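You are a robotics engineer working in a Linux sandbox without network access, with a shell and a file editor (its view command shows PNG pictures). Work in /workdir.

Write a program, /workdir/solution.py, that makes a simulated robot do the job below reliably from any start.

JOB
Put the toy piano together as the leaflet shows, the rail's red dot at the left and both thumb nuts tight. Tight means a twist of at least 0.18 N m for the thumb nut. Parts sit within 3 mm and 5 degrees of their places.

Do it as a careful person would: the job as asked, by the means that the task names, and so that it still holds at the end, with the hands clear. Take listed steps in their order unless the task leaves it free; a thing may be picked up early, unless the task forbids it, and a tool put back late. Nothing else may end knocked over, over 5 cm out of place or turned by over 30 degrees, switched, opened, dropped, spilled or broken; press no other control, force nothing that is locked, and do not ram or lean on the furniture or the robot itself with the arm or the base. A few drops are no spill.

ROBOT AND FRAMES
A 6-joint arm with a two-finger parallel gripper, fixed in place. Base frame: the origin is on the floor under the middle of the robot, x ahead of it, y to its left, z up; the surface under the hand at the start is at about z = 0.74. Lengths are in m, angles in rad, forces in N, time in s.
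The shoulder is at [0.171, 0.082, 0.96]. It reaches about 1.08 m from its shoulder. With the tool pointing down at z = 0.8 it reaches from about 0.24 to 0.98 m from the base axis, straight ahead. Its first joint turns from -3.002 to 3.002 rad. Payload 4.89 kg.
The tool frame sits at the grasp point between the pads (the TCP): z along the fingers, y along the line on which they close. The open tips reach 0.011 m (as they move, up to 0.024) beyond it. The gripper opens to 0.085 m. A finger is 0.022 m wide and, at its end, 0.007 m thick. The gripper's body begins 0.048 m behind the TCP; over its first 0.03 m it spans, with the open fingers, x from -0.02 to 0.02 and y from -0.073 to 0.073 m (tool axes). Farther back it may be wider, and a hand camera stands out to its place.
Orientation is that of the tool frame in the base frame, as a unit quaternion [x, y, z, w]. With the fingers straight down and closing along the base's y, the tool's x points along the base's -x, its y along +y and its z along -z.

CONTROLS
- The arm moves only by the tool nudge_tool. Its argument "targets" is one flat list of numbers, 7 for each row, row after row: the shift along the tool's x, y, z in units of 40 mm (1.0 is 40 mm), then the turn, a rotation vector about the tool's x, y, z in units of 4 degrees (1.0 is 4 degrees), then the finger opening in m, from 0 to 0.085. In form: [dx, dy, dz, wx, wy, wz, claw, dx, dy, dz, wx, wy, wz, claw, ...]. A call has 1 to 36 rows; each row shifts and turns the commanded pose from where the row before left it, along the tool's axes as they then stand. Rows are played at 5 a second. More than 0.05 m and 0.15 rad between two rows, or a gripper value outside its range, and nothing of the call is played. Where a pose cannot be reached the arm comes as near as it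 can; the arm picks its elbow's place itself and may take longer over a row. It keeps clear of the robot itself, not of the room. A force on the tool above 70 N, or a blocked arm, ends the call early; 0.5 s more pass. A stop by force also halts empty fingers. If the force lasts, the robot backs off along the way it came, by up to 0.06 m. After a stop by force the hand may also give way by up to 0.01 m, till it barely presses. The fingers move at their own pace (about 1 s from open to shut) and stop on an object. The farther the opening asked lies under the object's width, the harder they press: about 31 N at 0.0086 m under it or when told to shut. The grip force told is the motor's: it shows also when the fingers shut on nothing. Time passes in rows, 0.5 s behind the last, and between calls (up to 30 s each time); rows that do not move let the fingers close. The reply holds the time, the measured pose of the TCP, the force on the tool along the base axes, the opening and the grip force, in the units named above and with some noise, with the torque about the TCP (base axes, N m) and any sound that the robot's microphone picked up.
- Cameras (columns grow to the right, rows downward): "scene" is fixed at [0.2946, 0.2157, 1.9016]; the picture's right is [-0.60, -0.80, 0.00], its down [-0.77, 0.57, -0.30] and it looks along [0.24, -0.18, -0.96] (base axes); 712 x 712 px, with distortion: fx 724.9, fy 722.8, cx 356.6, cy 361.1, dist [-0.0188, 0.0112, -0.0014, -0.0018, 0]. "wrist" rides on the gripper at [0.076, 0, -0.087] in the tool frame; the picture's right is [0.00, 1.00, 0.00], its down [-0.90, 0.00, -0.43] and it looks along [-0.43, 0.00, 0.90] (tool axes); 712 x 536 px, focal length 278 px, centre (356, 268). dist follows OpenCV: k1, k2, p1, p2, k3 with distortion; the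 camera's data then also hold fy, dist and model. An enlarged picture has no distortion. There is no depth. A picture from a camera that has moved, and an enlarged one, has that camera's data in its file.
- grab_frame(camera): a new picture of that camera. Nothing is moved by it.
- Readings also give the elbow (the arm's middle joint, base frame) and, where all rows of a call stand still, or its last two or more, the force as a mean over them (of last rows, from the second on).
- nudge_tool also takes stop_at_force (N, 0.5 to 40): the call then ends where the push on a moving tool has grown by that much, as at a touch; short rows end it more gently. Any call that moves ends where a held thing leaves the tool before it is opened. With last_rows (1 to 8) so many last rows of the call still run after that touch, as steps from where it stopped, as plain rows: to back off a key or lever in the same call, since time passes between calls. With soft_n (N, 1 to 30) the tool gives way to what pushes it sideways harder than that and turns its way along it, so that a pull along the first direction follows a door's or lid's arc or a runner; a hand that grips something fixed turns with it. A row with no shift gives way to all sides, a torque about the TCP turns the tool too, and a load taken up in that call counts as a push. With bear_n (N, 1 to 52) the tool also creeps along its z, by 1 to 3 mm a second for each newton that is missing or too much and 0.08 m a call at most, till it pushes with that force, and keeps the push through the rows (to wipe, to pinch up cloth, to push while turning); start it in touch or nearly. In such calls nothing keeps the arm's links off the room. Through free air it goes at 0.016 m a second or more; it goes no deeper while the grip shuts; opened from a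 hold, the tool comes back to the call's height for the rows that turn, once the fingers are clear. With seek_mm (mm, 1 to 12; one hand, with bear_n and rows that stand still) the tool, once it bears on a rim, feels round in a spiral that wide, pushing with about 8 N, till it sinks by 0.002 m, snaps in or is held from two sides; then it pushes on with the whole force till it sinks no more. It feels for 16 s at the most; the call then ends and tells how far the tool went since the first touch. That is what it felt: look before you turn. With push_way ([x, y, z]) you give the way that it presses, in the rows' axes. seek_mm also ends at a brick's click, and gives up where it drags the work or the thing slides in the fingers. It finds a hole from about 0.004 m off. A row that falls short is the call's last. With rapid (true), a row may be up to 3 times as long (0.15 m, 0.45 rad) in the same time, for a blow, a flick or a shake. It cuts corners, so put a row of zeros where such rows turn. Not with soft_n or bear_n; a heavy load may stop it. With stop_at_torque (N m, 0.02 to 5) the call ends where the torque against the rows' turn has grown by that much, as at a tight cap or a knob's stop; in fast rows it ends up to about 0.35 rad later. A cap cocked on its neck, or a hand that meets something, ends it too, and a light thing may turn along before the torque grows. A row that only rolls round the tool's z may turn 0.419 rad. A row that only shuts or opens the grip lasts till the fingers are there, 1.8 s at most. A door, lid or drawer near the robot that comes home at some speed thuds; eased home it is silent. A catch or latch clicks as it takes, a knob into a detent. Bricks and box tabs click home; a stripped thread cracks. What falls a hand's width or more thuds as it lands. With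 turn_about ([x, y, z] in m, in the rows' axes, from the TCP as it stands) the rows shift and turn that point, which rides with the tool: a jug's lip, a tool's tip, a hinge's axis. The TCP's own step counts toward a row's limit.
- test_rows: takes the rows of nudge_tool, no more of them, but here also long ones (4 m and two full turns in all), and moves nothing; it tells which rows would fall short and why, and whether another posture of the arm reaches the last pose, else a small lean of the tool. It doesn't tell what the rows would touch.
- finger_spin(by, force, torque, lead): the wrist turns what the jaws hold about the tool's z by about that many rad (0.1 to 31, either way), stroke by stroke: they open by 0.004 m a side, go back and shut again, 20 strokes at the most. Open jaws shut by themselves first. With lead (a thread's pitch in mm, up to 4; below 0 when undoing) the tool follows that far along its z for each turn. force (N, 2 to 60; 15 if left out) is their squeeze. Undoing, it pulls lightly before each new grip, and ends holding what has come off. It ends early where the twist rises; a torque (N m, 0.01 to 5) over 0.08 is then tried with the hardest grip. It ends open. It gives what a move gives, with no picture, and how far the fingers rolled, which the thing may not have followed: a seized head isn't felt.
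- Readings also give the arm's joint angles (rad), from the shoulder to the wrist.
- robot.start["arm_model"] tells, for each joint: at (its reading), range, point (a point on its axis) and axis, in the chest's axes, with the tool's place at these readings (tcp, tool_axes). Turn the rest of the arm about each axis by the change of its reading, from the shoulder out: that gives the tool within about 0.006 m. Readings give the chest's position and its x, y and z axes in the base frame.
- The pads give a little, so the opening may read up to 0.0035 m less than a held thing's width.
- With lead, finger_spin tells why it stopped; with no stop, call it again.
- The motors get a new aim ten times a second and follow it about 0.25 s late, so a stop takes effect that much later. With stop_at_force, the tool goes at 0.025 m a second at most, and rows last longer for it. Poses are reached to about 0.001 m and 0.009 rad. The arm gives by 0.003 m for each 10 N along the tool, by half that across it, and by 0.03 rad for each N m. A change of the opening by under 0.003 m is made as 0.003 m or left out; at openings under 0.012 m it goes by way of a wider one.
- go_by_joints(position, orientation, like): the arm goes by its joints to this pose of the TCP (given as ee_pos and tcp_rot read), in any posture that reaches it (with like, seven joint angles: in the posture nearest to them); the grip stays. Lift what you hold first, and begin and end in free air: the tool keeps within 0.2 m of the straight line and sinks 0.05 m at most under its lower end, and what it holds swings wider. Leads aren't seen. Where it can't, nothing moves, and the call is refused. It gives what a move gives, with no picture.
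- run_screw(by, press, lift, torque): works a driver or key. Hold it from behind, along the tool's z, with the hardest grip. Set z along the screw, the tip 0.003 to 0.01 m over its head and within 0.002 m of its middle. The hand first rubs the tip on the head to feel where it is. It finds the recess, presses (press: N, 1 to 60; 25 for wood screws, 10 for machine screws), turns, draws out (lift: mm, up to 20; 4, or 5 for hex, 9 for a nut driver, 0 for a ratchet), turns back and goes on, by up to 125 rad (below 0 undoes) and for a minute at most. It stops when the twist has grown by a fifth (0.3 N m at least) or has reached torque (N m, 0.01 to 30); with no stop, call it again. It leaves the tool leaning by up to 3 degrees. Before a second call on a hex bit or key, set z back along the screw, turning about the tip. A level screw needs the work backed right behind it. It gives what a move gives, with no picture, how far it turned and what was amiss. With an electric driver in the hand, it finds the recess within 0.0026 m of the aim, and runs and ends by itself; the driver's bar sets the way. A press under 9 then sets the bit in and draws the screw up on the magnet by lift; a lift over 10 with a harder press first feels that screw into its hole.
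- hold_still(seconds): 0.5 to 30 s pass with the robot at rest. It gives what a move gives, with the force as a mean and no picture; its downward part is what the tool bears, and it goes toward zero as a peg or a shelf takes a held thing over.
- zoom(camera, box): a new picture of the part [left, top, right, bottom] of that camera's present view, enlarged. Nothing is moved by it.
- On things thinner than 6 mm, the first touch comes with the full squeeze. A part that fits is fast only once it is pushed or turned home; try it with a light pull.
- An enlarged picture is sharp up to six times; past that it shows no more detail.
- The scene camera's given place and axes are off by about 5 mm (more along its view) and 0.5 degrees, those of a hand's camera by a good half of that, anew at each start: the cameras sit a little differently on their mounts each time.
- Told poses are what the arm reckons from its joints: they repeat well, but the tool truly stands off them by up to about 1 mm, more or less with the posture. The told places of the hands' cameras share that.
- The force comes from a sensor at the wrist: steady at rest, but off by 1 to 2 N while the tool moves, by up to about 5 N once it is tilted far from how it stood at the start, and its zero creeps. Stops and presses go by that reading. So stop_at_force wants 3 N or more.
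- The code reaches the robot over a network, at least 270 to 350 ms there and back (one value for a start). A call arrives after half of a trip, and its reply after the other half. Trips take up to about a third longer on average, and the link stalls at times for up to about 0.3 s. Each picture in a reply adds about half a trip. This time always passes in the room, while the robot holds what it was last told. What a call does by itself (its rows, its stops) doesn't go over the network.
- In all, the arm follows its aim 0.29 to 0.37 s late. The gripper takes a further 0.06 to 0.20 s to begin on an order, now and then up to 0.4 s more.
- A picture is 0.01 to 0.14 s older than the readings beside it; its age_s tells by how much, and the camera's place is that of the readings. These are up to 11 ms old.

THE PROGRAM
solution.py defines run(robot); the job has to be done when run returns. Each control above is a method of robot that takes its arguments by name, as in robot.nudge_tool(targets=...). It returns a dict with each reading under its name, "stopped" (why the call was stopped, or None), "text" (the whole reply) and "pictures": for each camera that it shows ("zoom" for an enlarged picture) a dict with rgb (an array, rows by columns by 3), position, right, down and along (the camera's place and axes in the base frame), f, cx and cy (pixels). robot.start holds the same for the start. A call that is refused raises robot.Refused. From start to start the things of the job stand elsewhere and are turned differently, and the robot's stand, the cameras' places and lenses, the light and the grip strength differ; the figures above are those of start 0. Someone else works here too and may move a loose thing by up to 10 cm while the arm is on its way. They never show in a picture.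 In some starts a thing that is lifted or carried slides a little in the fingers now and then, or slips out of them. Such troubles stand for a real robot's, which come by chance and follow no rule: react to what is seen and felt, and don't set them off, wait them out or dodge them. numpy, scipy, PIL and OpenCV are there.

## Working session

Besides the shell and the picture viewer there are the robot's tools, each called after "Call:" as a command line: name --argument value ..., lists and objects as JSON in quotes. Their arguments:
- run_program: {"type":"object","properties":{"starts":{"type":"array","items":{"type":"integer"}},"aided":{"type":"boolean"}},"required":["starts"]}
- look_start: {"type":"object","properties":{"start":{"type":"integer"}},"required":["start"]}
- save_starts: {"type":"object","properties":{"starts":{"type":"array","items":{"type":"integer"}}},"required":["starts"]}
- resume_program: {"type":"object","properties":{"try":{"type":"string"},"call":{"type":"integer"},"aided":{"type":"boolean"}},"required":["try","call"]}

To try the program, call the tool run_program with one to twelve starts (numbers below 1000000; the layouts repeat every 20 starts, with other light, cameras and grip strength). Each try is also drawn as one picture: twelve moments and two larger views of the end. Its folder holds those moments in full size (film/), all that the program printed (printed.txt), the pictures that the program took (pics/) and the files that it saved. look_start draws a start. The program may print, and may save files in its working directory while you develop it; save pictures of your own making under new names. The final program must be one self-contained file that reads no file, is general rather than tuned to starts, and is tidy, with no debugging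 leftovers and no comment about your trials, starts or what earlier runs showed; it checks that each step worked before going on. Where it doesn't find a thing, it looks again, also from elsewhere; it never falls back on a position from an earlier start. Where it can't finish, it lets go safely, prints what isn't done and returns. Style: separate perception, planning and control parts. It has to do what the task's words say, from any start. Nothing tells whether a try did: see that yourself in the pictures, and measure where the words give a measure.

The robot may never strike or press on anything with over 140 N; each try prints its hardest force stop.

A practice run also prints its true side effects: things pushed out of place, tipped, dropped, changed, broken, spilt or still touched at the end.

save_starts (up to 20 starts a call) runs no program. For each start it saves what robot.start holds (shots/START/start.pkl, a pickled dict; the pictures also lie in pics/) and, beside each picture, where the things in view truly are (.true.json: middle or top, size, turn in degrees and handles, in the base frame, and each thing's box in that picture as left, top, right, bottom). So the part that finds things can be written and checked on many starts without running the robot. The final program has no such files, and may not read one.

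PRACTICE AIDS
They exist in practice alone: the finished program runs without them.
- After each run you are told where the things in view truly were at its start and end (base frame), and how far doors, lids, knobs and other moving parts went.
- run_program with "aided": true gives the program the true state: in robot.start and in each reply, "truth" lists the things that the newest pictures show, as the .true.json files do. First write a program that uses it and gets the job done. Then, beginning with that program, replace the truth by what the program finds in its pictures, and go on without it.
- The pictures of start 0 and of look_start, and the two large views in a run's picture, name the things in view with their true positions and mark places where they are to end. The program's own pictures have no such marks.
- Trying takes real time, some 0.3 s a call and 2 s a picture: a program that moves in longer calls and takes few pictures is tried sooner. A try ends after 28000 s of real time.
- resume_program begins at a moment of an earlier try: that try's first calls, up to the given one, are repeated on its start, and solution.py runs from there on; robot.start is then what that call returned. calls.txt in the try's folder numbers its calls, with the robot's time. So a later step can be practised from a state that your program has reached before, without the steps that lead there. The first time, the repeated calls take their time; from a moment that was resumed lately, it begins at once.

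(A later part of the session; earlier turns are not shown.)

```bash
cd /workdir && cat dev/src/c2_finding.py
```

```text
# =============================================================================
# Perception: finding the case, the mat and the loose parts.
# =============================================================================

class Chart:
    """A level grid of cells in some frame, on which pictures are laid as if seen from straight above."""

    def __init__(self, frame, xs, ys, cell):
        self.frame, self.cell = frame, cell
        x, y = np.meshgrid(np.arange(*xs, cell), np.arange(*ys, cell))
        self.grid = np.dstack([x, y, np.zeros_like(x)]).astype(float)
        self.points = carry(frame, self.grid)

    def paint(self, views, height, obstacles=()):
        """The colours at that height over the grid, mostly from the steepest views, and where they are known."""
        points = self.points + np.multiply.outer(height, Z)
        sparse = points[::3, ::3]
        total, weights = np.zeros(points.shape), np.zeros(points.shape[:2])
        for view in views:
            shown = view.shows(sparse.reshape(-1, 3), obstacles).reshape(sparse.shape[:2])
            steep = unit(view.eye - sparse)[..., 2].clip(0) ** 10
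            weight = cv2.resize(cv2.erode(steep * shown, np.ones((3, 3))), weights.shape[::-1])
            blur = max(0.5, 0.5 * self.cell / view.pixel_size(sparse[shown].mean(axis=0))) if shown.any() else 1
            total += weight[..., None] * view.colours(points, blur)
            weights += weight
        return (total / (weights[..., None] + 1e-12)).astype(np.float32), weights > 1e-5

    def bars(self, feature, known, length, width, count):
        """The count best places for a bar in which feature stands out on all sides: (contrast, pose)."""
        size = int(np.hypot(*feature.shape))
        long, wide, rim = (2 * round(mm / self.cell / 2) + 1 for mm in (length - 4, width - 3, 3))
        along, aside = (round((mm / 2 + 5) / self.cell) for mm in (length, width))
        filled = np.where(known, feature, np.median(feature[known])).astype(np.float32)
        best, headings = np.zeros(feature.shape, np.float32), np.zeros(feature.shape)
        for angle in np.arange(0, 180, np.clip(450 / length, 2, 6) if length > width else 45):
            matrix = cv2.getRotationMatrix2D((feature.shape[1] / 2, feature.shape[0] / 2), angle, 1)
            matrix[:, 2] += (size - feature.shape[1]) / 2, (size - feature.shape[0]) / 2
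            turned = cv2.warpAffine(filled, matrix, (size, size), borderMode=cv2.BORDER_REPLICATE)
            flank, end = cv2.blur(turned, (long, rim)), cv2.blur(turned, (rim, wide))
            around = np.array([np.roll(flank, aside, 0), np.roll(flank, -aside, 0),
                               np.roll(end, along, 1), np.roll(end, -along, 1)])
            contrast = cv2.blur(turned, (long, wide)) - (around.max(axis=0) + around.mean(axis=0)) / 2
            contrast = cv2.warpAffine(contrast, matrix, feature.shape[::-1], flags=cv2.WARP_INVERSE_MAP) * known
            headings[contrast > best] = angle
            best = np.maximum(best, contrast)
        found = []
        while len(found) < count and best.max() > 0:
            cell = np.unravel_index(best.argmax(), best.shape)
            place = pose(self.grid[cell]) @ turn(Z, headings[cell])
            found.append((best[cell], self.frame @ place))
            best[(np.abs(carry(inverse(place), self.grid))[..., :2] < (0.7 * length, width / 2 + 8)).all(axis=2)] = 0
        return found


def tones(colours):
    """The logarithms of red, green and blue."""
    return np.moveaxis(np.log(colours + 12), -1, 0)


def find_case(views):
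    """The case, found by its green bed between red walls, or None."""
    chart = Chart(shift(z=TABLE_HEIGHT + MAT_THICKNESS), (-200, 1100), (-1000, 900), 3.0)
    colours, known = chart.paint(views, 25)
    red, green, blue = tones(colours)
    bed = np.clip(green - red, -0.6, 0.4)
    guesses = [Body("case", place @ turn(Z, angle) @ shift(y=35))
               for _, place in chart.bars(bed, known, 191, 123, 2) for angle in (0, 180)]
    fitted = [fit(guess, views, (), (12, 12, 3, 0.05, 0.05, 4), 24) for guess in guesses]
    best = max(fitted, key=lambda case: merit(case, views, ()), default=None)
    return best if best and merit(best, views, ()) > 0.5 else None


def find_mat(views, case):
    """The grey-green mat that the case stands on."""
    chart = Chart(case.pose, (-640, 640), (-320, 280), 4.0)
    colours, known = chart.paint(views, 0, [case])
    red, green, blue = tones(colours)
    coolness = np.where(known, np.clip((green + blue) / 2 - red, -0.3, 0), -0.3 * ~stands_over(case, chart.points))
    size = (SHAPES["mat"].high - SHAPES["mat"].low)[:2] / chart.cell
    middle = chart.points.reshape(-1, 3)[cv2.blur(coolness, tuple(size.astype(int))).argmax()]
    return fit(Body("mat", pose(middle, case.pose[:3, :3])), views, [case], (10, 10, 0.3, 0.02, 0.02, 2), 24)


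SURE, LIKELY = 0.7, 0.5
WHITE_KEYS = ("right-notched key", "twin-notched key", "left-notched key", "plain key")
KEY_LIES = [turn(Z, 90) @ turn(Y, roll) for roll in (0, 90, -90)]


class Family:
    """Parts that look alike from afar.

    How many there are, the worth that leaves no doubt, the bars that they show as, and the ways they can lie.
    """

    def __init__(self, kinds, count, sure, bars, lies):
        self.kinds, self.count, self.sure, self.bars, self.lies = kinds, count, sure, bars, lies


def mottle(red, green, blue):
    return np.minimum(1, 3 * sum(np.hypot(*np.gradient(hue)) for hue in (red - blue, green - blue, red - green)))


def darkness(red, green, blue):
    return np.clip(np.median(green) - green, 0, 1.2)


def warmth(red, green, blue):
    return np.clip(red - green, -0.05, 0.08) + np.clip(red - blue, -0.1, 0.3) / 3


FAMILIES = [
    Family(("rail",), 1, 0.75, [(12, 240, 27, mottle), (12, 238, 24, lambda red, green, blue: red + blue)],
           [shift(x=x) @ turn(X, roll) for x in range(-36, 37, 12) for roll in (0, 90)]),
    Family(WHITE_KEYS, 8, 0.8, [(16, 120, 19, lambda red, green, blue: blue)], KEY_LIES),
    Family(("sharp key",), 5, 0.65, [(14, 75, 13, darkness), (12, 76, 21, darkness), (6, 72, 28, darkness)], KEY_LIES),
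    Family(("thumb nut",), 2, 0.7, [(12, 23, 23, lambda red, green, blue: red - 2 * blue)],
           [np.eye(4), turn(Z, 15), turn(X, 180)] + [turn(Z, way) @ turn(X, tilt) for tilt in (30, 60, 90) for way in range(0, 180, 30)]),
    Family(("music rest",), 1, 0.65, [(12, 122, 21, warmth), (40, 118, 36, warmth), (73, 90, 6, lambda red, green, blue: red),
                                (4, 110, 72, lambda red, green, blue: red)], [np.eye(4), turn(X, 90)]),
]


def family_of(kind):
    return next(family for family in FAMILIES if kind in family.kinds)


def laid_down(body, mat):
    """The body, raised or lowered and tilted till it rests on the mat, on the table or across the mat's edge."""
    poses = [pose(body.middle) @ step((0, 0, 0, *tilt, 0)) @ pose(-body.middle) @ body.pose
             for angle in np.arange(-12, 12.1, 1.5) for tilt in angle * long_axis(body)[[1, 0]][None] * (1, -1)]
    lifts = []
    for where in poses:
        points = carry(inverse(mat.pose) @ where, body.shape.points)
        over = ((points > mat.shape.low) & (points < mat.shape.high))[:, :2].all(axis=1)
        lifts.append((np.where(over, 0, -MAT_THICKNESS) - points[:, 2]).max())
    best = np.argmin(lifts)
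    return Body(body.kind, shift(z=lifts[best]) @ poses[best], body.shape)


def long_axis(body):
    """The level direction in which the body is longest."""
    return np.r_[np.linalg.svd((body.corners - body.middle)[:, :2])[2][0], 0]


def lying_frame(body):
    """Level axes at the body's middle, x along its length."""
    return pose(body.middle) @ turn(Z, heading(long_axis(body)))


def best_views(point, views, others, count):
    """The views that show the point largest."""
    shown = [view for view in views if view.shows(point[None], others)[0]]
    return sorted(shown, key=lambda view: view.pixel_size(point) / unit(view.eye - point)[2] ** 1.5)[:count]


def with_stand(body):
    """The stand that an upright music rest is in, as a list."""
    upright = body.kind == "music rest" and body.pose[2, 2] > 0.9
    return [Body("stand", body.pose)] if upright else []


def variants(body):
    """Every part of the body's family, each way round, that would fill the same box."""
    flips = [np.eye(4), turn(X, 180), turn(Y, 180), turn(Z, 180)]
    centred = body.pose @ pose(body.shape.middle)
    return [Body(kind, centred @ flip @ pose(-SHAPES[kind].middle))
            for kind in family_of(body.kind).kinds for flip in flips]


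def agree(one, other, tolerance):
    """Whether two bodies are the same part in the same pose, within tolerance in mm and degrees."""
    return one.kind == other.kind and np.abs(difference(one.pose, other.pose)).max() < tolerance


class Witness:
    """Tells from some views which loose part lies at a place and how, among other things on or beside the mat."""

    def __init__(self, views, others, mat):
        self.views, self.others, self.mat = views, others, mat

    def worth(self, body):
        """The merit, less where the part lies oddly or sinks into something, or isn't as dark as a sharp key is."""
        depth = -clearance(body, [self.mat, Body("table", self.mat.pose), *self.others], 0)
        value = merit(body, self.views, self.others + with_stand(body)) + 0.04 * (body.pose[2, 2] > 0.9)
        if body.kind == "sharp key":
            inside = carry(body.pose, [[(0, y, z) for y in range(-55, 10, 5)] for z in (3, 9, 14)])
            shades = [np.median(view.colours(inside)[..., 1], axis=1).min() / np.percentile(view.rgb[..., 1], 75)
                      for view in self.views]
            value -= 0.6 * max(0, min(shades) - 0.25)
        return value - 0.06 * np.clip(depth - 2, 0, 5)

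    def best_guess(self, guesses, spread, reach, belief=None):
        """The guess that is borne out best once it is fitted. In doubt, one that agrees with the belief wins."""
        def fitted(guess, scale):
            body = fit(guess, self.views, self.others + with_stand(guess), scale * np.array(spread), scale * reach,
                       lying_frame(guess))
            body.worth = self.worth(body)
            return body

        def score(body):
            return body.worth + 0.04 * (belief is not None and agree(body, belief, 25))

        def best_variant(body):
            return max([body] + [fitted(rival, 0.6) for rival in variants(body) if body.worth > 0.38], key=score)

        best = best_variant(max((fitted(guess, 1) for guess in guesses), key=score))
        if len(self.views) > 1 and 0.38 < best.worth < family_of(best.kind).sure:
            leaning = self.freely_fitted(best)
            if leaning.worth > max(0.62, best.worth + 0.06):
                return best_variant(leaning)
        return best

    def freely_fitted(self, body):
        """The part, fitted with leave to lean any way."""
        frame = lying_frame(body)
        corners = carry(inverse(frame), body.corners)
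        arms = [np.linalg.norm(np.cross(corners, axis), axis=1).max() for axis in (X, Y, Z)]
        found = search(body, self.views, self.others, np.r_[3, 3, 3, np.degrees(5 / np.array(arms))], frame, 14)
        found.worth = self.worth(found)
        return found

    def identify(self, family, place):
        """What lies at a bar's place, and how."""
        guesses = [laid_down(Body(kind, place @ turn(Z, angle) @ lie @ pose(-SHAPES[kind].middle)), self.mat)
                   for kind, lie, angle in itertools.product(family.kinds, family.lies, (0, 180))]
        return self.best_guess(guesses, (5, 4, 0.7, 1.5, 1, 4), 10)

    def recheck(self, body):
        """The part as these views show it, or None if it isn't there."""
        found = self.best_guess(variants(body), (2, 2, 0.3, 0.5, 0.2, 2), 7, body)
        return found if found.worth > LIKELY else None


def doubtful(body):
    """Whether a loose part calls for a closer look."""
    return body.worth < family_of(body.kind).sure or body.pose[2, 2] < 0.97


def find_at_seat(seat, views, others):
    """The part on its pins or, failing that, anyhow near its seat; None if it isn't seen."""
    frame = pose(seat.middle)
    found = search(seat, views, others, (0.5, 0.5, 4, 3, 1.5, 8 if seat.kind == "thumb nut" else 0.4), frame)
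    if found.worth < LIKELY:
        found = search(Body(seat.kind, raised(seat.pose, 10)), views, others, (4, 4, 7, 6, 10, 4), frame, 30)
    return found if found.worth > 0.45 else None


def find_in_hand(held, view, others, pads):
    """The held part as the view shows it. If it isn't plainly where it was gripped, it may have slid down or turned."""
    found = search(held, [view], others, (1.5, 0.4, 1, 1, 2, 0.7), pads, 6)
    if found.worth < 0.55 or np.abs(difference(pads, found.pose @ inverse(held.pose) @ pads)).max() > 1.8:
        for slide in (0, 4, 8, 12, 16):
            lower = Body(held.kind, raised(held.pose, -slide))
            rival = search(lower, [view], others, (2, 0.4, 2, 1.2, 6, 1), pads, 8)
            found = rival if rival.worth > found.worth + 0.015 else found
    return found


def is_home(body, seat):
    return (np.linalg.norm(body.middle - seat.middle) < 2.6
            and np.abs(difference(seat.pose, body.pose)[3:5]).max() < 4)


def find_parts(family, count, chart, views, mat, others, believed=()):
    """Up to count parts of a family within the chart, apart from the other things, the surest first."""
    bars = []
    for height, length, width, feature in family.bars:
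        colours, known = chart.paint(views, height, [body for body in others if body.kind == "case"])
        for body in others:
            near = np.linalg.norm(chart.points - body.middle, axis=2) < body.shape.radius + 80
            known[near] &= ~stands_over(body, chart.points[near])
        if known.any():
            bars += enumerate(chart.bars(feature(*tones(colours)), known, length, width, count + 7))
    found = list(believed)
    for _, (_, place) in sorted(bars, key=operator.itemgetter(0)):
        sure = [body for body in found if body.worth > SURE]
        near = best_views(place[:3, 3] + 10 * Z, views, others, 3)
        if near and len(sure) < count and not any(stands_over(body, place[:3, 3]) for body in sure):
            found.append(Witness(near, others + sure, mat).identify(family, place))
    kept = []
    for body in sorted(found, key=operator.attrgetter("worth"), reverse=True):
        if body.worth > LIKELY and not any(overlap(body, other) for other in others + kept):
            kept.append(body)
    return kept[:count]


def stands_over(body, points):
    """Whether the points lie within the body's box, as seen from above."""
    local = carry(inverse(body.pose), points * (1, 1, 0) + body.middle * Z)
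    return ((local > body.shape.low - 1) & (local < body.shape.high + 1)).all(axis=-1)


def overlap(one, other):
    """Whether two bodies can't both be there."""
    cores = carry(one.pose, [solid.corners.mean(axis=0) for solid in one.shape.solids])
    return other.distance(cores).min() < -1 or clearance(one, [other], 1) < -3
```

```bash
cd /workdir && cat dev/src/d1_routes.py dev/src/d2_grips.py
```

```text
# =============================================================================
# Planning: reach, clearance, routes and grips.
# =============================================================================

class Kinematics:
    """The arm's joint model, as the robot tells it."""

    MARGIN = np.array([0.1, 0.1, -0.01, 0.25, 0.1, 0.1, 0.05])

    def __init__(self, start):
        model, chest = start["arm_model"], np.array(start["chest position"])
        self.rest = np.array(model["at"])
        self.points = 1000 * (np.array(model["point"]) + chest)
        self.axes = np.array(model["axis"], float)
        self.tool = pose(1000 * (model["tcp"] + chest), nearest_rotation(np.array(model["tool_axes"]).T))
        self.lowest, self.highest = np.array(model["range"]).T

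    def forward(self, joints):
        """The tool's pose and every joint's point and axis."""
        turns = Rotation.from_rotvec(self.axes * (joints - self.rest)[:, None]).as_matrix()
        chain, points, axes = np.eye(4), [], []
        for point, axis, rotation in zip(self.points, self.axes, turns):
            points.append(carry(chain, point))
            axes.append(chain[:3, :3] @ axis)
            chain = chain @ pose(point - rotation @ point, rotation)
        return chain @ self.tool, np.array(points), np.array(axes)

    def bearing(self, position):
        return heading(position - self.points[0])

    def solve(self, tool, near=None):
        """Joint angles for a tool pose, or None. On the way from near, the joints may come closer to their stops."""
        joints, margin = (self.rest.copy(), self.MARGIN) if near is None else (near.copy(), 0.3 * self.MARGIN - 0.02)
        if near is None:
            swing = wrapped(self.bearing(tool[:3, 3]) - self.bearing(self.tool[:3, 3]))
            roll = heading(tool[:3, 1]) - heading(self.tool[:3, 1])
            joints[[0, 6]] += np.radians([swing, wrapped(swing - roll)])
        for _ in range(25):
            reached, points, axes = self.forward(joints)
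            twist = Rotation.from_matrix(tool[:3, :3] @ reached[:3, :3].T).as_rotvec()
            error = np.r_[(tool[:3, 3] - reached[:3, 3]) / 400, twist]
            if np.abs(error).max() < 1e-3:
                if near is None:
                    joints[6] = np.radians(wrapped(np.degrees(joints[6])))
                return joints if (np.minimum(joints - self.lowest, self.highest - joints) >= margin).all() else None
            jacobian = np.hstack([np.cross(axes, reached[:3, 3] - points) / 400, axes]).T
            change = jacobian.T @ np.linalg.solve(jacobian @ jacobian.T + 1e-3 * np.eye(6), error)
            joints += change / max(1, np.abs(change).max() / 0.5)
        return None

    def wrist(self, joints):
        """Points along the wrist's links."""
        points = self.forward(joints)[1]
        over_tool = points[6] + 100 * unit(points[6] - self.forward(joints)[0][:3, 3])
        chain = [points[4] + 150 * unit(points[3] - points[4]), points[4], points[5], over_tool]
        return np.vstack([np.linspace(a, b, 4) for a, b in zip(chain, chain[1:])])


def gap(a, b, enough):
    """The distance between two bodies, negative where they overlap; at most enough."""
    least = enough
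    for one, other in ((a, b), (b, a)):
        points = carry(inverse(other.pose) @ one.pose, one.shape.points)
        points = points[((points > other.shape.low - least) & (points < other.shape.high + least)).all(axis=1)]
        if len(points):
            least = min(least, other.shape.distance(points).min())
    return least


def clearance(body, obstacles, enough):
    least = enough
    for obstacle in obstacles:
        if np.linalg.norm(body.middle - obstacle.middle) < body.shape.radius + obstacle.shape.radius + enough:
            least = min(least, gap(body, obstacle, enough))
    return least


def between(start, end, count):
    """Poses on the straight way from start, which is left out, to end."""
    twist = difference(start, end)[3:]
    return [pose(start[:3, 3] + t * (end[:3, 3] - start[:3, 3]), (start @ step(np.r_[0, 0, 0, t * twist]))[:3, :3])
            for t in np.arange(1, count + 1) / count]


def raised(tool, height):
    return shift(z=height) @ tool


def hanging(position, facing, lean=0.0):
    """The tool pointing down, its camera looking toward the heading facing; lean swings the fingers that way."""
    return pose(position) @ turn(Z, facing) @ turn(Y, 180 - lean)


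class Router:
    """Finds the lowest way up, across and down that the joints allow and that keeps clear of things."""

    ROOM, SAG = 10.0, 8.0
    WRIST_RADIUS = 62.0

    def __init__(self, kinematics):
        self.kinematics = kinematics

    def room(self, tool, opening, obstacles, load=None, enough=ROOM):
        """Clearance of the hand and of its load, a body posed in the tool's axes that may have slid down a little."""
        least = clearance(hand_at(tool, opening), obstacles, enough)
        if load is not None:
            least = min(least, clearance(Body(load.kind, raised(tool @ load.pose, -self.SAG)), obstacles, enough))
        return least

    def wrist_clear(self, joints, obstacles):
        points = self.kinematics.wrist(joints)
        return all(obstacle.distance(points).min() > self.WRIST_RADIUS for obstacle in obstacles)

    def reaches(self, tool, obstacles):
        joints = self.kinematics.solve(tool)
        return joints is not None and self.wrist_clear(joints, obstacles)

    def across(self, start, end, roll):
        """Poses from start to end, the wrist rolling evenly by about roll degrees."""
        bearing = self.kinematics.bearing
        swing = wrapped(bearing(end[:3, 3]) - bearing(start[:3, 3]))
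        unturned = pose(end[:3, 3], (turn(Z, roll - swing) @ end)[:3, :3])
        size = difference(start, unturned)
        count = int(max(np.linalg.norm(size[:3]) / 15, np.linalg.norm(size[3:]) / 5, abs(swing - roll) / 5)) + 1
        poses = []
        for k, tool in enumerate(between(start, unturned, count), 1):
            yaw = wrapped(bearing(tool[:3, 3]) - bearing(start[:3, 3])) - roll * k / count
            poses.append(pose(tool[:3, 3], (turn(Z, yaw) @ tool)[:3, :3]))
        return poses

    def route(self, start, joints, end, opening, obstacles, load=None):
        """Legs (lists of poses) from start to end, or None."""
        goal = self.kinematics.solve(end)
        if goal is None:
            return None
        roll = np.degrees(goal[6] - joints[6])
        low = min(start[2, 3], end[2, 3])
        for level in low + np.array([0, 15, 30, 45, 65, 90, 120, 160, 210, 270]):
            top_start, top_end = self.lifted(start, joints, level), self.lifted(end, goal, level)
            legs = [between(start, top_start, 8), self.across(top_start, top_end, roll), between(top_end, end, 8)]
            slanting = [tool for leg in legs[::2] if np.ptp([tool[:2, 3] for tool in leg], axis=0).max() > 1 for tool in leg[1:-2]]
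            if (all(self.room(tool, opening, obstacles, load) >= self.ROOM for tool in legs[1][:-1] + slanting)
                    and self.followable(legs, joints, obstacles)):
                return legs
        return None

    def lifted(self, tool, joints, level):
        """The pose raised to the level and, at the edge of the reach, drawn in toward the shoulder."""
        inward = unit((self.kinematics.points[0] - tool[:3, 3]) * (1, 1, 0))
        tops = [pose(max(0, level - tool[2, 3]) * (Z + slope * inward)) @ tool for slope in (0, 0.25, 0.5, 0.9)]
        return next((top for top in tops if self.kinematics.solve(top, joints) is not None), tops[0])

    def followable(self, legs, joints, obstacles):
        for tool in itertools.chain(legs[0][-1:], legs[1][1::2], legs[2][-1:]):
            joints = self.kinematics.solve(tool, joints)
            if joints is None or not self.wrist_clear(joints, obstacles):
                return False
        return True


AIM_ROW = 165
CLEAR_VIEW = (136, 0, 576, 331)


def aimed(point, distance, facing, lean):
    """The tool pose from which the point shows in the middle of the picture's part that the fingers leave clear."""
    tool = hanging((0, 0, 0), facing, lean)
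    sight = (tool @ CAMERA_MOUNT)[:3, :3] @ unit(np.array([0, AIM_ROW - CAMERA_CENTRE[1], CAMERA_FOCAL]))
    return pose(point - distance * sight - carry(tool, CAMERA_MOUNT[:3, 3])) @ tool


def framing(tool, points):
    """The region to enlarge so that the points fill the picture."""
    local = carry(inverse(tool @ CAMERA_MOUNT), points)
    pixels = local[:, :2] / np.maximum(local[:, 2:], 1) * CAMERA_FOCAL + CAMERA_CENTRE
    whole = 2 * CAMERA_CENTRE
    low, high = np.clip([pixels.min(axis=0) - 18, pixels.max(axis=0) + 18], 0, whole)
    size = whole * max(*((high - low) / whole), 1 / 6)
    corner = np.clip((low + high - size) / 2, 0, whole - size)
    return np.r_[corner, corner + size]


WHITE_ORDER = [WHITE_KEYS[k] for k in (0, 1, 2, 0, 1, 1, 2, 3)]
STEPS = ([(f"white key {k + 1}", kind, shift((k - 3.5) * KEY_PITCH, PIN_ROW, FELT_TOP)) for k, kind in enumerate(WHITE_ORDER)]
         + [(f"sharp key {k + 1}", "sharp key", shift(gap * KEY_PITCH, PIN_ROW, FELT_TOP))
            for k, gap in enumerate((-3, -2, 0, 1, 2))]
         + [("rail", "rail", shift(0, PIN_ROW, CHEEK_TOP))]
         + [(f"{side} thumb nut", "thumb nut", shift(x, PIN_ROW, RAIL_TOP)) for side, x in (("left", -STUD_X), ("right", STUD_X))]
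         + [("music rest", "music rest", shift(0, SLOT_Y, LID_TOP))])


def insertion(kind):
    """How a part goes in: the points to aim; their heights when just clear, to go for, and low enough; its play."""
    if kind in WHITE_KEYS:
        return np.array([(0, 0, 0), (0, -89, 0)]), 19, 12.8, 14.6, 0.6
    return {"sharp key": (np.array([(0, 0, 0), (0, -51, 0)]), 19, 11.5, 13, 0.5),
            "rail": (np.array([(-STUD_X, 0, 0), (STUD_X, 0, 0)]), 29, 18, 20.5, 0.7),
            "thumb nut": (np.zeros((1, 3)), 15, 2, 9, 0.9),
            "music rest": (np.array([(-55, 0, 0), (55, 0, 0)]), 15, 2, 5, 1.1)}[kind]


class Bench:
    """What is known of the things on the table."""

    def __init__(self):
        self.case, self.mat, self.stand = None, None, None
        self.loose, self.seated, self.outline = [], [], SHAPES["case"]

    def add_seated(self, kind, place):
        self.seated.append((kind, place))
        self.outline = self.outline.joined(SHAPES[kind], place)

    @property
    def piano(self):
        """The case with all that is seated in it, as one body."""
        return Body("case", self.case.pose, self.outline)

    @property
    def strays(self):
        """The loose parts that lie on the piano."""
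        return [part for part in self.loose if stands_over(self.case, part.middle)]

    def missing(self, family):
        known = [kind for kind, _ in self.seated] + [body.kind for body in self.loose]
        return family.count - sum(kind in family.kinds for kind in known)

    @property
    def complete(self):
        return not any(self.missing(family) > 0 for family in FAMILIES)

    def seat(self, kind, place):
        return Body(kind, self.case.pose @ place)

    def solids(self, without=()):
        """The things that can hide one another."""
        things = [self.case, *(self.seat(*seated) for seated in self.seated), *self.loose, self.stand]
        return [thing for thing in things if thing and thing not in without]

    def witness(self, views):
        return Witness(views, self.solids(), self.mat)

    def obstacles(self, without=()):
        """All that the hand has to keep clear of. The leaflet leans back from behind the mat and the parts."""
        if self.case is None:
            return []
        ground = (self.mat or self.case).pose
        corners = carry(inverse(ground), np.vstack([body.corners for body in self.solids()]))
        foot = max(SHAPES["mat"].high[1], corners[corners[:, 0] > 0, 1].max()) + 5
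        fixed = [Body("pins", self.case.pose), Body("table", ground), Body("leaflet", ground @ shift(y=foot))]
        return self.solids(without) + fixed + [self.mat] * bool(self.mat)


class Grip:
    """The tool's pose in a part's axes while it holds the part, and the part's width between the pads."""

    def __init__(self, tool, width):
        self.tool, self.width = tool, width

    @classmethod
    def at(cls, tip, closing, approach, width):
        return cls(pose(tip - approach * tip_reach(width), np.c_[np.cross(closing, approach), closing, approach]), width)


def fitting_grips(kind):
    """The grips in which a part can go to its seat, the handiest first."""
    def from_above(tips, closing, width, leans=(0,)):
        return [Grip.at(np.array(tip) + 8 * abs(np.sin(np.radians(lean))) * Z, side * closing,
                        carry(turn(closing, lean), -Z), width) for lean in leans for tip in tips for side in (-1, 1)]

    if kind in WHITE_KEYS:
        return from_above([(0, -77, 6.5), (0, -77, 10.8), (0, -92, 10.8)], X, 22.2, (0, 12, -12))
    if kind == "sharp key":
        return from_above([(0, -30, 13), (0, -30, 20), (0, -48, 20)], X, 10.8, (0, 12, -12))
    if kind == "rail":
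        return [Grip.at(np.array([side * 104, 0, 8.5]), side * Y, carry(turn(Y, side * lean), -Z), 25.8)
                for lean in (38, 48) for side in (1, -1)]
    if kind == "thumb nut":
        return from_above([(0, 0, 5.5)], X, 25.2)[:1]
    return [Grip.at(np.array([-side * 22, 0, 55]), side * Y, carry(turn(Y, side * lean), -Z), 6.0)
            for lean in (0, 12, -12) for side in (1, -1)]


def pinches(kind):
    """Boxes within a part whose two faces across an axis the pads can bear on: (axis, low corner, high corner)."""
    if kind in WHITE_KEYS:
        tail = SHAPES[kind].solids[-1].corners
        left, right = tail[:, 0].min(), tail[:, 0].max()
        return [(0, (-11.1, -108, 0), (11.1, -66, 16.8)), (0, (left, -52, 0), (right, 11.9, 16.8)),
                (2, (-11, -108, 0), (11, -66, 16.8)), (2, (-5.5, -66, 0), (5.5, 0, 16.8))]
    if kind == "sharp key":
        return [(0, (-5.4, -63, 0), (5.4, -15, 27.8)), (1, (-5.4, -63.4, 0), (5.4, 11.9, 16.8))]
    if kind == "rail":
        return [(1, (-118, -12.9, 0), (118, 12.9, 13.8))]
    if kind == "thumb nut":
        return [(0, (-12.6, -3.5, 4.5), (12.6, 3.5, 15.5))]
    return [(1, (-55, -3, 20), (55, 3, 70))]


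def stances(kind):
    """The part's axes that may point up when it is set down, the most useful first."""
    return [Z] + {"sharp key": [X, -X], "thumb nut": [Y, -Y]}.get(kind, [Y] * (kind in WHITE_KEYS))


def alike(body):
    """The body in each pose in which it is just the same."""
    angles = range(0, 360, 30) if body.kind == "thumb nut" else [0]
    return [Body(body.kind, body.pose @ turn(Z, angle)) for angle in angles]


def turning_grips(kind, ups):
    """Grips that keep the pads off the ground whichever of the part's directions in ups points up, the best first."""
    shape, ranked = SHAPES[kind], []
    for axis, low, high in pinches(kind):
        closing, low, high = np.eye(3)[axis], np.array(low), np.array(high)
        if np.abs(ups @ closing).max() > 0.35:
            continue

        def spread_over(margin, spacing):
            counts = np.minimum(30, (high - low + 2 * margin) / spacing).astype(int) + 1
            lines = [np.linspace(a - margin, b + margin, count) for a, b, count in zip(low, high, counts)]
            lines[axis] = [(low[axis] + high[axis]) / 2]
            return box(*lines)

        face, width = spread_over(0, 1.0), (high - low)[axis]
        area = np.prod(high - low) / width
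        for angle in range(0, 360, 9):
            approach = carry(turn(closing, angle), np.roll(closing, 1))
            steepness, aside = (ups @ -approach).min(), np.cross(closing, approach)
            if steepness < 0.57:
                continue
            tips = spread_over(6, 0.7)
            dip = 11 * np.abs(ups @ aside) + (width / 2 + 7) * np.abs(ups @ closing)
            tips = tips[(tips @ ups.T - dip > (shape.corners @ ups.T).min(axis=0) + 2).all(axis=1)]
            behind, beside = ((tips @ way)[:, None] - face @ way for way in (approach, aside))
            covered = (behind > 0) & (behind < 30) & (np.abs(beside) < 11)
            share = covered.mean(axis=1)
            off_middle = np.linalg.norm(covered @ face / np.maximum(covered.sum(axis=1), 1)[:, None] - shape.middle, axis=1)
            off_pad = np.abs((beside * covered).sum(axis=1)) / np.maximum(covered.sum(axis=1), 1)
            score = np.minimum(share * area, 160) / 160 + steepness - off_middle / 150 - off_pad / 100
            score[share * area < min(30, area / 2)] = -np.inf
            sections = np.floor((tips - shape.middle)[:, (high - low).argmax()] / 5 + 0.5)
            for section in np.unique(sections[np.isfinite(score)]):
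                best = np.where(sections == section, score, -np.inf).argmax()
                ranked += [(score[best], Grip.at(tips[best], side * closing, approach, width)) for side in (1, -1)]
    return [grip for _, grip in sorted(ranked, key=operator.itemgetter(0), reverse=True)]


class Plan:
    """How to take a part, and where to put it down if it can't go straight to its seat."""

    def __init__(self, body, grip, tool, opening):
        self.body, self.grip, self.tool, self.opening, self.spot = body, grip, tool, opening, None


class Planner:
    """Chooses grips and places that are within reach and leave the hand room."""

    STAND_OFF, GREATEST_DROP = 55.0, 13.5
    PATIENCE = 15.0  # seconds of computing for each way of taking a part

    def __init__(self, router, bench):
        self.router, self.bench = router, bench
        self.final_grips = []

    def approach(self, body, grip, obstacles, roll=0):
        """The widest way for the hand to come to the grip or leave it, leaning sideways by roll, or None."""
        tips = shift(z=tip_reach(grip.width) - 3)
        tool = body.pose @ grip.tool @ tips @ turn(X, roll) @ inverse(tips)
        way = [tool @ shift(z=-back) for back in (0, 10, 25, self.STAND_OFF)]
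        if tool[2, 2] > -0.5 or self.router.room(tool, grip.width, obstacles, enough=1.5) < 1.2:
            return None
        if not all(self.router.reaches(place, obstacles) for place in way[::3]):
            return None
        for margin in (9, 6, 4):
            opening = min(FULL_OPENING, grip.width + 2 * margin)
            if all(self.router.room(place, opening, [body, *obstacles], enough=2) >= 2 for place in way):
                return Plan(body, grip, tool, opening)
        return None

    def can_seat(self, seat, grip):
        """Whether the hand can bring a part low enough over its seat in that grip, and open there."""
        tool, obstacles = seat.pose @ grip.tool, self.bench.obstacles(without=self.bench.strays)
        lowest = raised(tool, max(self.GREATEST_DROP if "key" in seat.kind else 0, insertion(seat.kind)[2]))
        return (all(self.router.reaches(raised(tool, height), obstacles) for height in (0, 45))
                and all(self.router.room(lowest, grip.width + wider, obstacles, enough=1) > 0.7 for wider in (0, 5)))

    def straight_to(self, seat, part, obstacles, rolls):
        """A plan that takes the part to its seat in one grip, or None."""
        for grip, roll in itertools.product(self.final_grips * (part.kind == seat.kind), rolls):
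            bodies = [body for body in alike(part) if abs((body.pose @ grip.tool)[2, 1]) < 0.3]
            plan = first(self.approach(body, grip, obstacles, roll) for body in self.handiest(bodies, grip))
            if plan:
                return plan
        return None

    def handiest(self, bodies, grip):
        """The poses in the order of how plainly the camera sees the part, and how little the wrist has to turn."""
        def awkwardness(body):
            tool = body.pose @ grip.tool
            eye, outward = carry(tool @ shift(z=-self.STAND_OFF), CAMERA_MOUNT[:3, 3]), unit(tool[:3, 3] * (1, 1, 0))
            hidden = np.any([other.hides(eye, carry(body.pose, body.shape.points[::8]), 0)
                             for other in self.bench.solids() if other.kind != body.kind], axis=0).mean()
            return 8 * hidden + 4 * abs(tool[2, 1]) + tool[:3, 0] @ outward / 4

        return sorted(bodies, key=awkwardness)

    def by_way_of_table(self, seat, part, obstacles, rolls):
        """A plan that sets the part down in the open, upright or nearer to upright, or None."""
        for up in stances(part.kind):
            deadline = time.process_time() + self.PATIENCE
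            for body in sorted(alike(part), key=lambda body: abs(body.pose[2, 0]))[:6]:
                if up[2] == 0 and body.pose[2, :3] @ up > 0.7:
                    continue
                for grip, roll in itertools.product(turning_grips(body.kind, np.array([body.pose[2, :3], up])), rolls):
                    plan = time.process_time() < deadline and self.approach(body, grip, obstacles, roll)
                    if plan:
                        plan.spot = self.free_spot(seat, body, grip, up, obstacles)
                        if plan.spot:
                            return plan
        return None

    def free_spot(self, seat, body, grip, up, obstacles):
        """The part standing on the bare table before the mat, where that grip can leave it, or None."""
        mat = self.bench.mat
        level = pose(axes=Rotation.align_vectors([Z], [body.pose[:3, :3] @ up])[0].as_matrix() @ body.pose[:3, :3])
        places = carry(mat.pose, box(range(-330, 331, 55), (-190, -240), [-MAT_THICKNESS]))
        standing = [thing for thing in obstacles if thing.kind != "table"]
        middle = (body.middle + 2 * self.bench.case.middle) / 3
        for place in sorted(places, key=lambda place: np.linalg.norm(place - middle)):
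            for angle in (0, 45, -45, 90, -90, 135, -135, 180):
                spot = Body(body.kind, pose(place) @ turn(Z, angle) @ level @ pose(-body.shape.middle))
                spot.pose = raised(spot.pose, place[2] - spot.corners[:, 2].min())
                if clearance(spot, standing, 30) >= 30 and self.approach(spot, grip, obstacles):
                    if seat is None or up[2] == 0 or seat.kind != spot.kind or self.straight_to(seat, spot, obstacles, [0]):
                        return spot
        return None

    def resting_place(self, body, grip):
        """Where a part that is held in that grip can be left, or None."""
        if body.kind == "music rest" and self.bench.stand:
            return Body(body.kind, self.bench.stand.pose)
        up = max(np.vstack([np.eye(3), -np.eye(3)]), key=lambda axis: body.pose[2, :3] @ axis)
        return self.free_spot(None, body, grip, up, self.bench.obstacles())

    def next_move(self, seat):
        """The loose part to take next for a seat and the plan for it, or None."""
        self.final_grips = [grip for grip in fitting_grips(seat.kind) if self.can_seat(seat, grip)]
        parts = sorted((part for part in self.bench.loose if part.kind == seat.kind),
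                       key=lambda part: np.linalg.norm(part.middle - seat.middle) + 150 * doubtful(part))
        parts = self.bench.strays or parts or [part for part in self.bench.loose if part.kind in family_of(seat.kind).kinds and part.pose[2, 2] < 0.7]
        for rolls, way, part in itertools.product(([0], [9, -9]), (self.straight_to, self.by_way_of_table), parts):
            plan = way(seat, part, self.bench.obstacles(without=[part]), rolls)
            if plan:
                return part, plan
        for part in parts:
            beside = [other for other in self.bench.loose if other is not part and other.kind != "music rest"]
            for other in sorted(beside, key=lambda other: gap(part, other, 60)):
                plan = gap(part, other, 60) < 45 and self.by_way_of_table(
                    None, other, self.bench.obstacles(without=[other]), [0, 9, -9])
                if plan:
                    return other, plan
        return None
```

```bash
cd /workdir && cat dev/src/e_control.py
```

```text
# =============================================================================
# Control: the arm, the fingers and the hand's camera.
# =============================================================================

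class Setback(Exception):
    """A step didn't go as planned."""


class Arm:
    """Plays poses as rows of nudge_tool and keeps the latest readings."""

    ROW_SHIFT, ROW_TURN, ROW_ROLL, CALL_ROWS = 46.0, 8.0, 22.0, 36

    def __init__(self, robot):
        self.robot = robot
        self.claw, self.hold, self.lens, self.offset = FULL_OPENING, None, Lens(), np.eye(4)
        self.read(robot.start)

    def call(self, control, **arguments):
        try:
            return getattr(self.robot, control)(**arguments)
        except self.robot.Refused as refusal:
            raise Setback(f"{control} was refused: {refusal}") from refusal

    def read(self, reply):
        self.reading = pose(1000 * np.array(reply["ee_pos"]), Rotation.from_quat(reply["tcp_rot"]).as_matrix())
        self.tool, self.lead = self.reading @ self.offset, np.eye(4)
        self.joints = np.array(reply["joint angles"])
        self.opening = 1000 * reply["grip_width"]
        self.force, self.torque = np.array(reply["force"]), np.array(reply["torque"])
        self.stopped = reply["stopped"]
        if self.hold is not None and self.opening < self.hold - 2:
            self.hold = None
            raise Setback("the part slipped out of the fingers")

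    @property
    def aim(self):
        """The pose that the next row starts from. The arm lands with some scatter, so a miss is only half made up for."""
        return self.tool @ self.lead

    def play(self, poses, claws=None, **options):
        """One row for each pose. Tells whether all rows ran."""
        claws = [self.claw] * len(poses) if claws is None else claws
        rows = [np.r_[difference(a, b) / (40, 40, 40, 4, 4, 4), claw / 1000]
                for a, b, claw in zip([self.aim] + poses, poses, claws)]
        self.claw = claws[-1]
        for start in range(0, len(rows), self.CALL_ROWS):
            targets = np.ravel(rows[start:start + self.CALL_ROWS]).tolist()
            self.read(self.call("nudge_tool", targets=targets, **options))
            if self.stopped:
                return False
        miss = difference(self.tool, poses[-1])
        self.lead = step(miss / 2 * (np.abs(miss).max() < 1.5))
        return True

    def paced(self, start, leg, pace):
        """Rows along a leg that speed up and slow down, at up to pace times the longest row."""
        poses = [start] + leg
        steps = np.array([difference(a, b) for a, b in zip(poses, leg)])
        effort = np.maximum(np.linalg.norm(steps[:, :3], axis=1) / self.ROW_SHIFT,
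                            np.linalg.norm(steps[:, 3:], axis=1) / self.ROW_TURN) / pace
        done = np.r_[0, np.cumsum(effort + 1e-9)]
        if done[-1] < 1e-3:
            return []
        for count in itertools.count(1):
            speeds = np.minimum(1, 0.35 * np.minimum(np.arange(count) + 1, count - np.arange(count)))
            if speeds.sum() >= done[-1]:
                break
        places = np.interp(np.cumsum(speeds) / speeds.sum() * done[-1], done, np.arange(len(done)))
        indices = np.minimum(places.astype(int), len(leg) - 1)
        return [poses[k] @ step((place - k) * steps[k]) for k, place in zip(indices, places)]

    def travel(self, legs, pace=1.0, claw=None):
        """Follows the legs; the fingers go to claw once the first leg is behind."""
        rows, claws, start = [], [], self.tool
        for leg in legs:
            rows += self.paced(start, leg, pace)
            claws += [self.claw if claw is None or leg is legs[0] else claw] * (len(rows) - len(claws))
            start = leg[-1]
        if claw is not None and abs(claw - self.claw) > 1:
            waits = max(0, 5 - claws.count(claw))
            rows, claws = rows + [start] * waits, claws + [claw] * waits
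        return self.play(rows, claws) if rows else True

    def move(self, target, pace=1.0):
        return self.travel([between(self.tool, target, 8)], pace)

    def settle(self, target, tolerance, points=((0, 0, 0),), tries=3):
        """Corrects the pose until the points, given in the tool's axes, are within tolerance of their level places."""
        for _ in range(tries):
            errors = (carry(self.tool, points) - carry(target, points)) * (1, 1, 0.5)
            if np.linalg.norm(errors, axis=1).max() < tolerance:
                return True
            self.play([target])
        return False

    def feel(self, target, force, stride):
        """Goes straight to the target in short rows. Tells whether it got there without meeting that force."""
        size = difference(self.tool, target)
        count = int(max(np.linalg.norm(size[:3]) / stride, np.linalg.norm(size[3:]) / 2)) + 1
        return self.play(between(self.tool, target, count), stop_at_force=force)

    def grip(self, opening):
        self.hold = None
        self.play([self.aim], [np.clip(opening, 0, FULL_OPENING)])

    def grasp(self, width):
        """Squeezes a thing of that width. Tells whether the fingers stopped on it."""
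        self.grip(width - 9)
        self.hold = self.opening if width - 4.5 < self.opening < width + 2 else None
        return self.hold is not None

    def strokes(self, count, sweep, shut, wide, torque):
        """Rolls forward with the fingers shut and back with them wide, count times, or till the twist reaches torque."""
        angles = np.linspace(0, sweep, int(sweep / self.ROW_ROLL) + 2)
        stroke = [(angle, shut) for angle in angles] + [(angle, wide) for angle in angles[::-1]]
        angles, claws = zip(*(stroke * count)[:-len(angles)])
        return self.play([self.aim @ turn(Z, angle) for angle in angles], claws, stop_at_torque=torque)

    def twist(self, sweep, torque):
        """Rolls on in small steps, by sweep at most. Tells whether the twist, read at rest, stayed up near torque."""
        start, readings = self.aim, [0.0, 0.0]
        for angle in np.arange(1.5, sweep, 1.5):
            self.play([start @ turn(Z, angle)])
            readings.append(-self.torque @ self.tool[:3, 2])
            if readings[-1] >= torque and readings[-2] >= 0.7 * torque or np.mean(readings[-3:]) >= 0.92 * torque:
                note("  twist", np.array(readings) * 100)
                return True
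        note("  twist failed", np.array(readings) * 100)
        return False

    def photograph(self, region=None, opening=None):
        """A view from the hand's camera. From here on the tool's pose is reckoned from that view's."""
        if region is None:
            picture = self.call("grab_frame", camera="wrist")["pictures"]["wrist"]
        else:
            picture = self.call("zoom", camera="wrist", box=[round(edge) for edge in region])["pictures"]["zoom"]
        view = View(picture, self.opening if opening is None else opening, self.lens)
        self.offset, self.tool = inverse(self.reading) @ view.tool, view.tool
        return view
```

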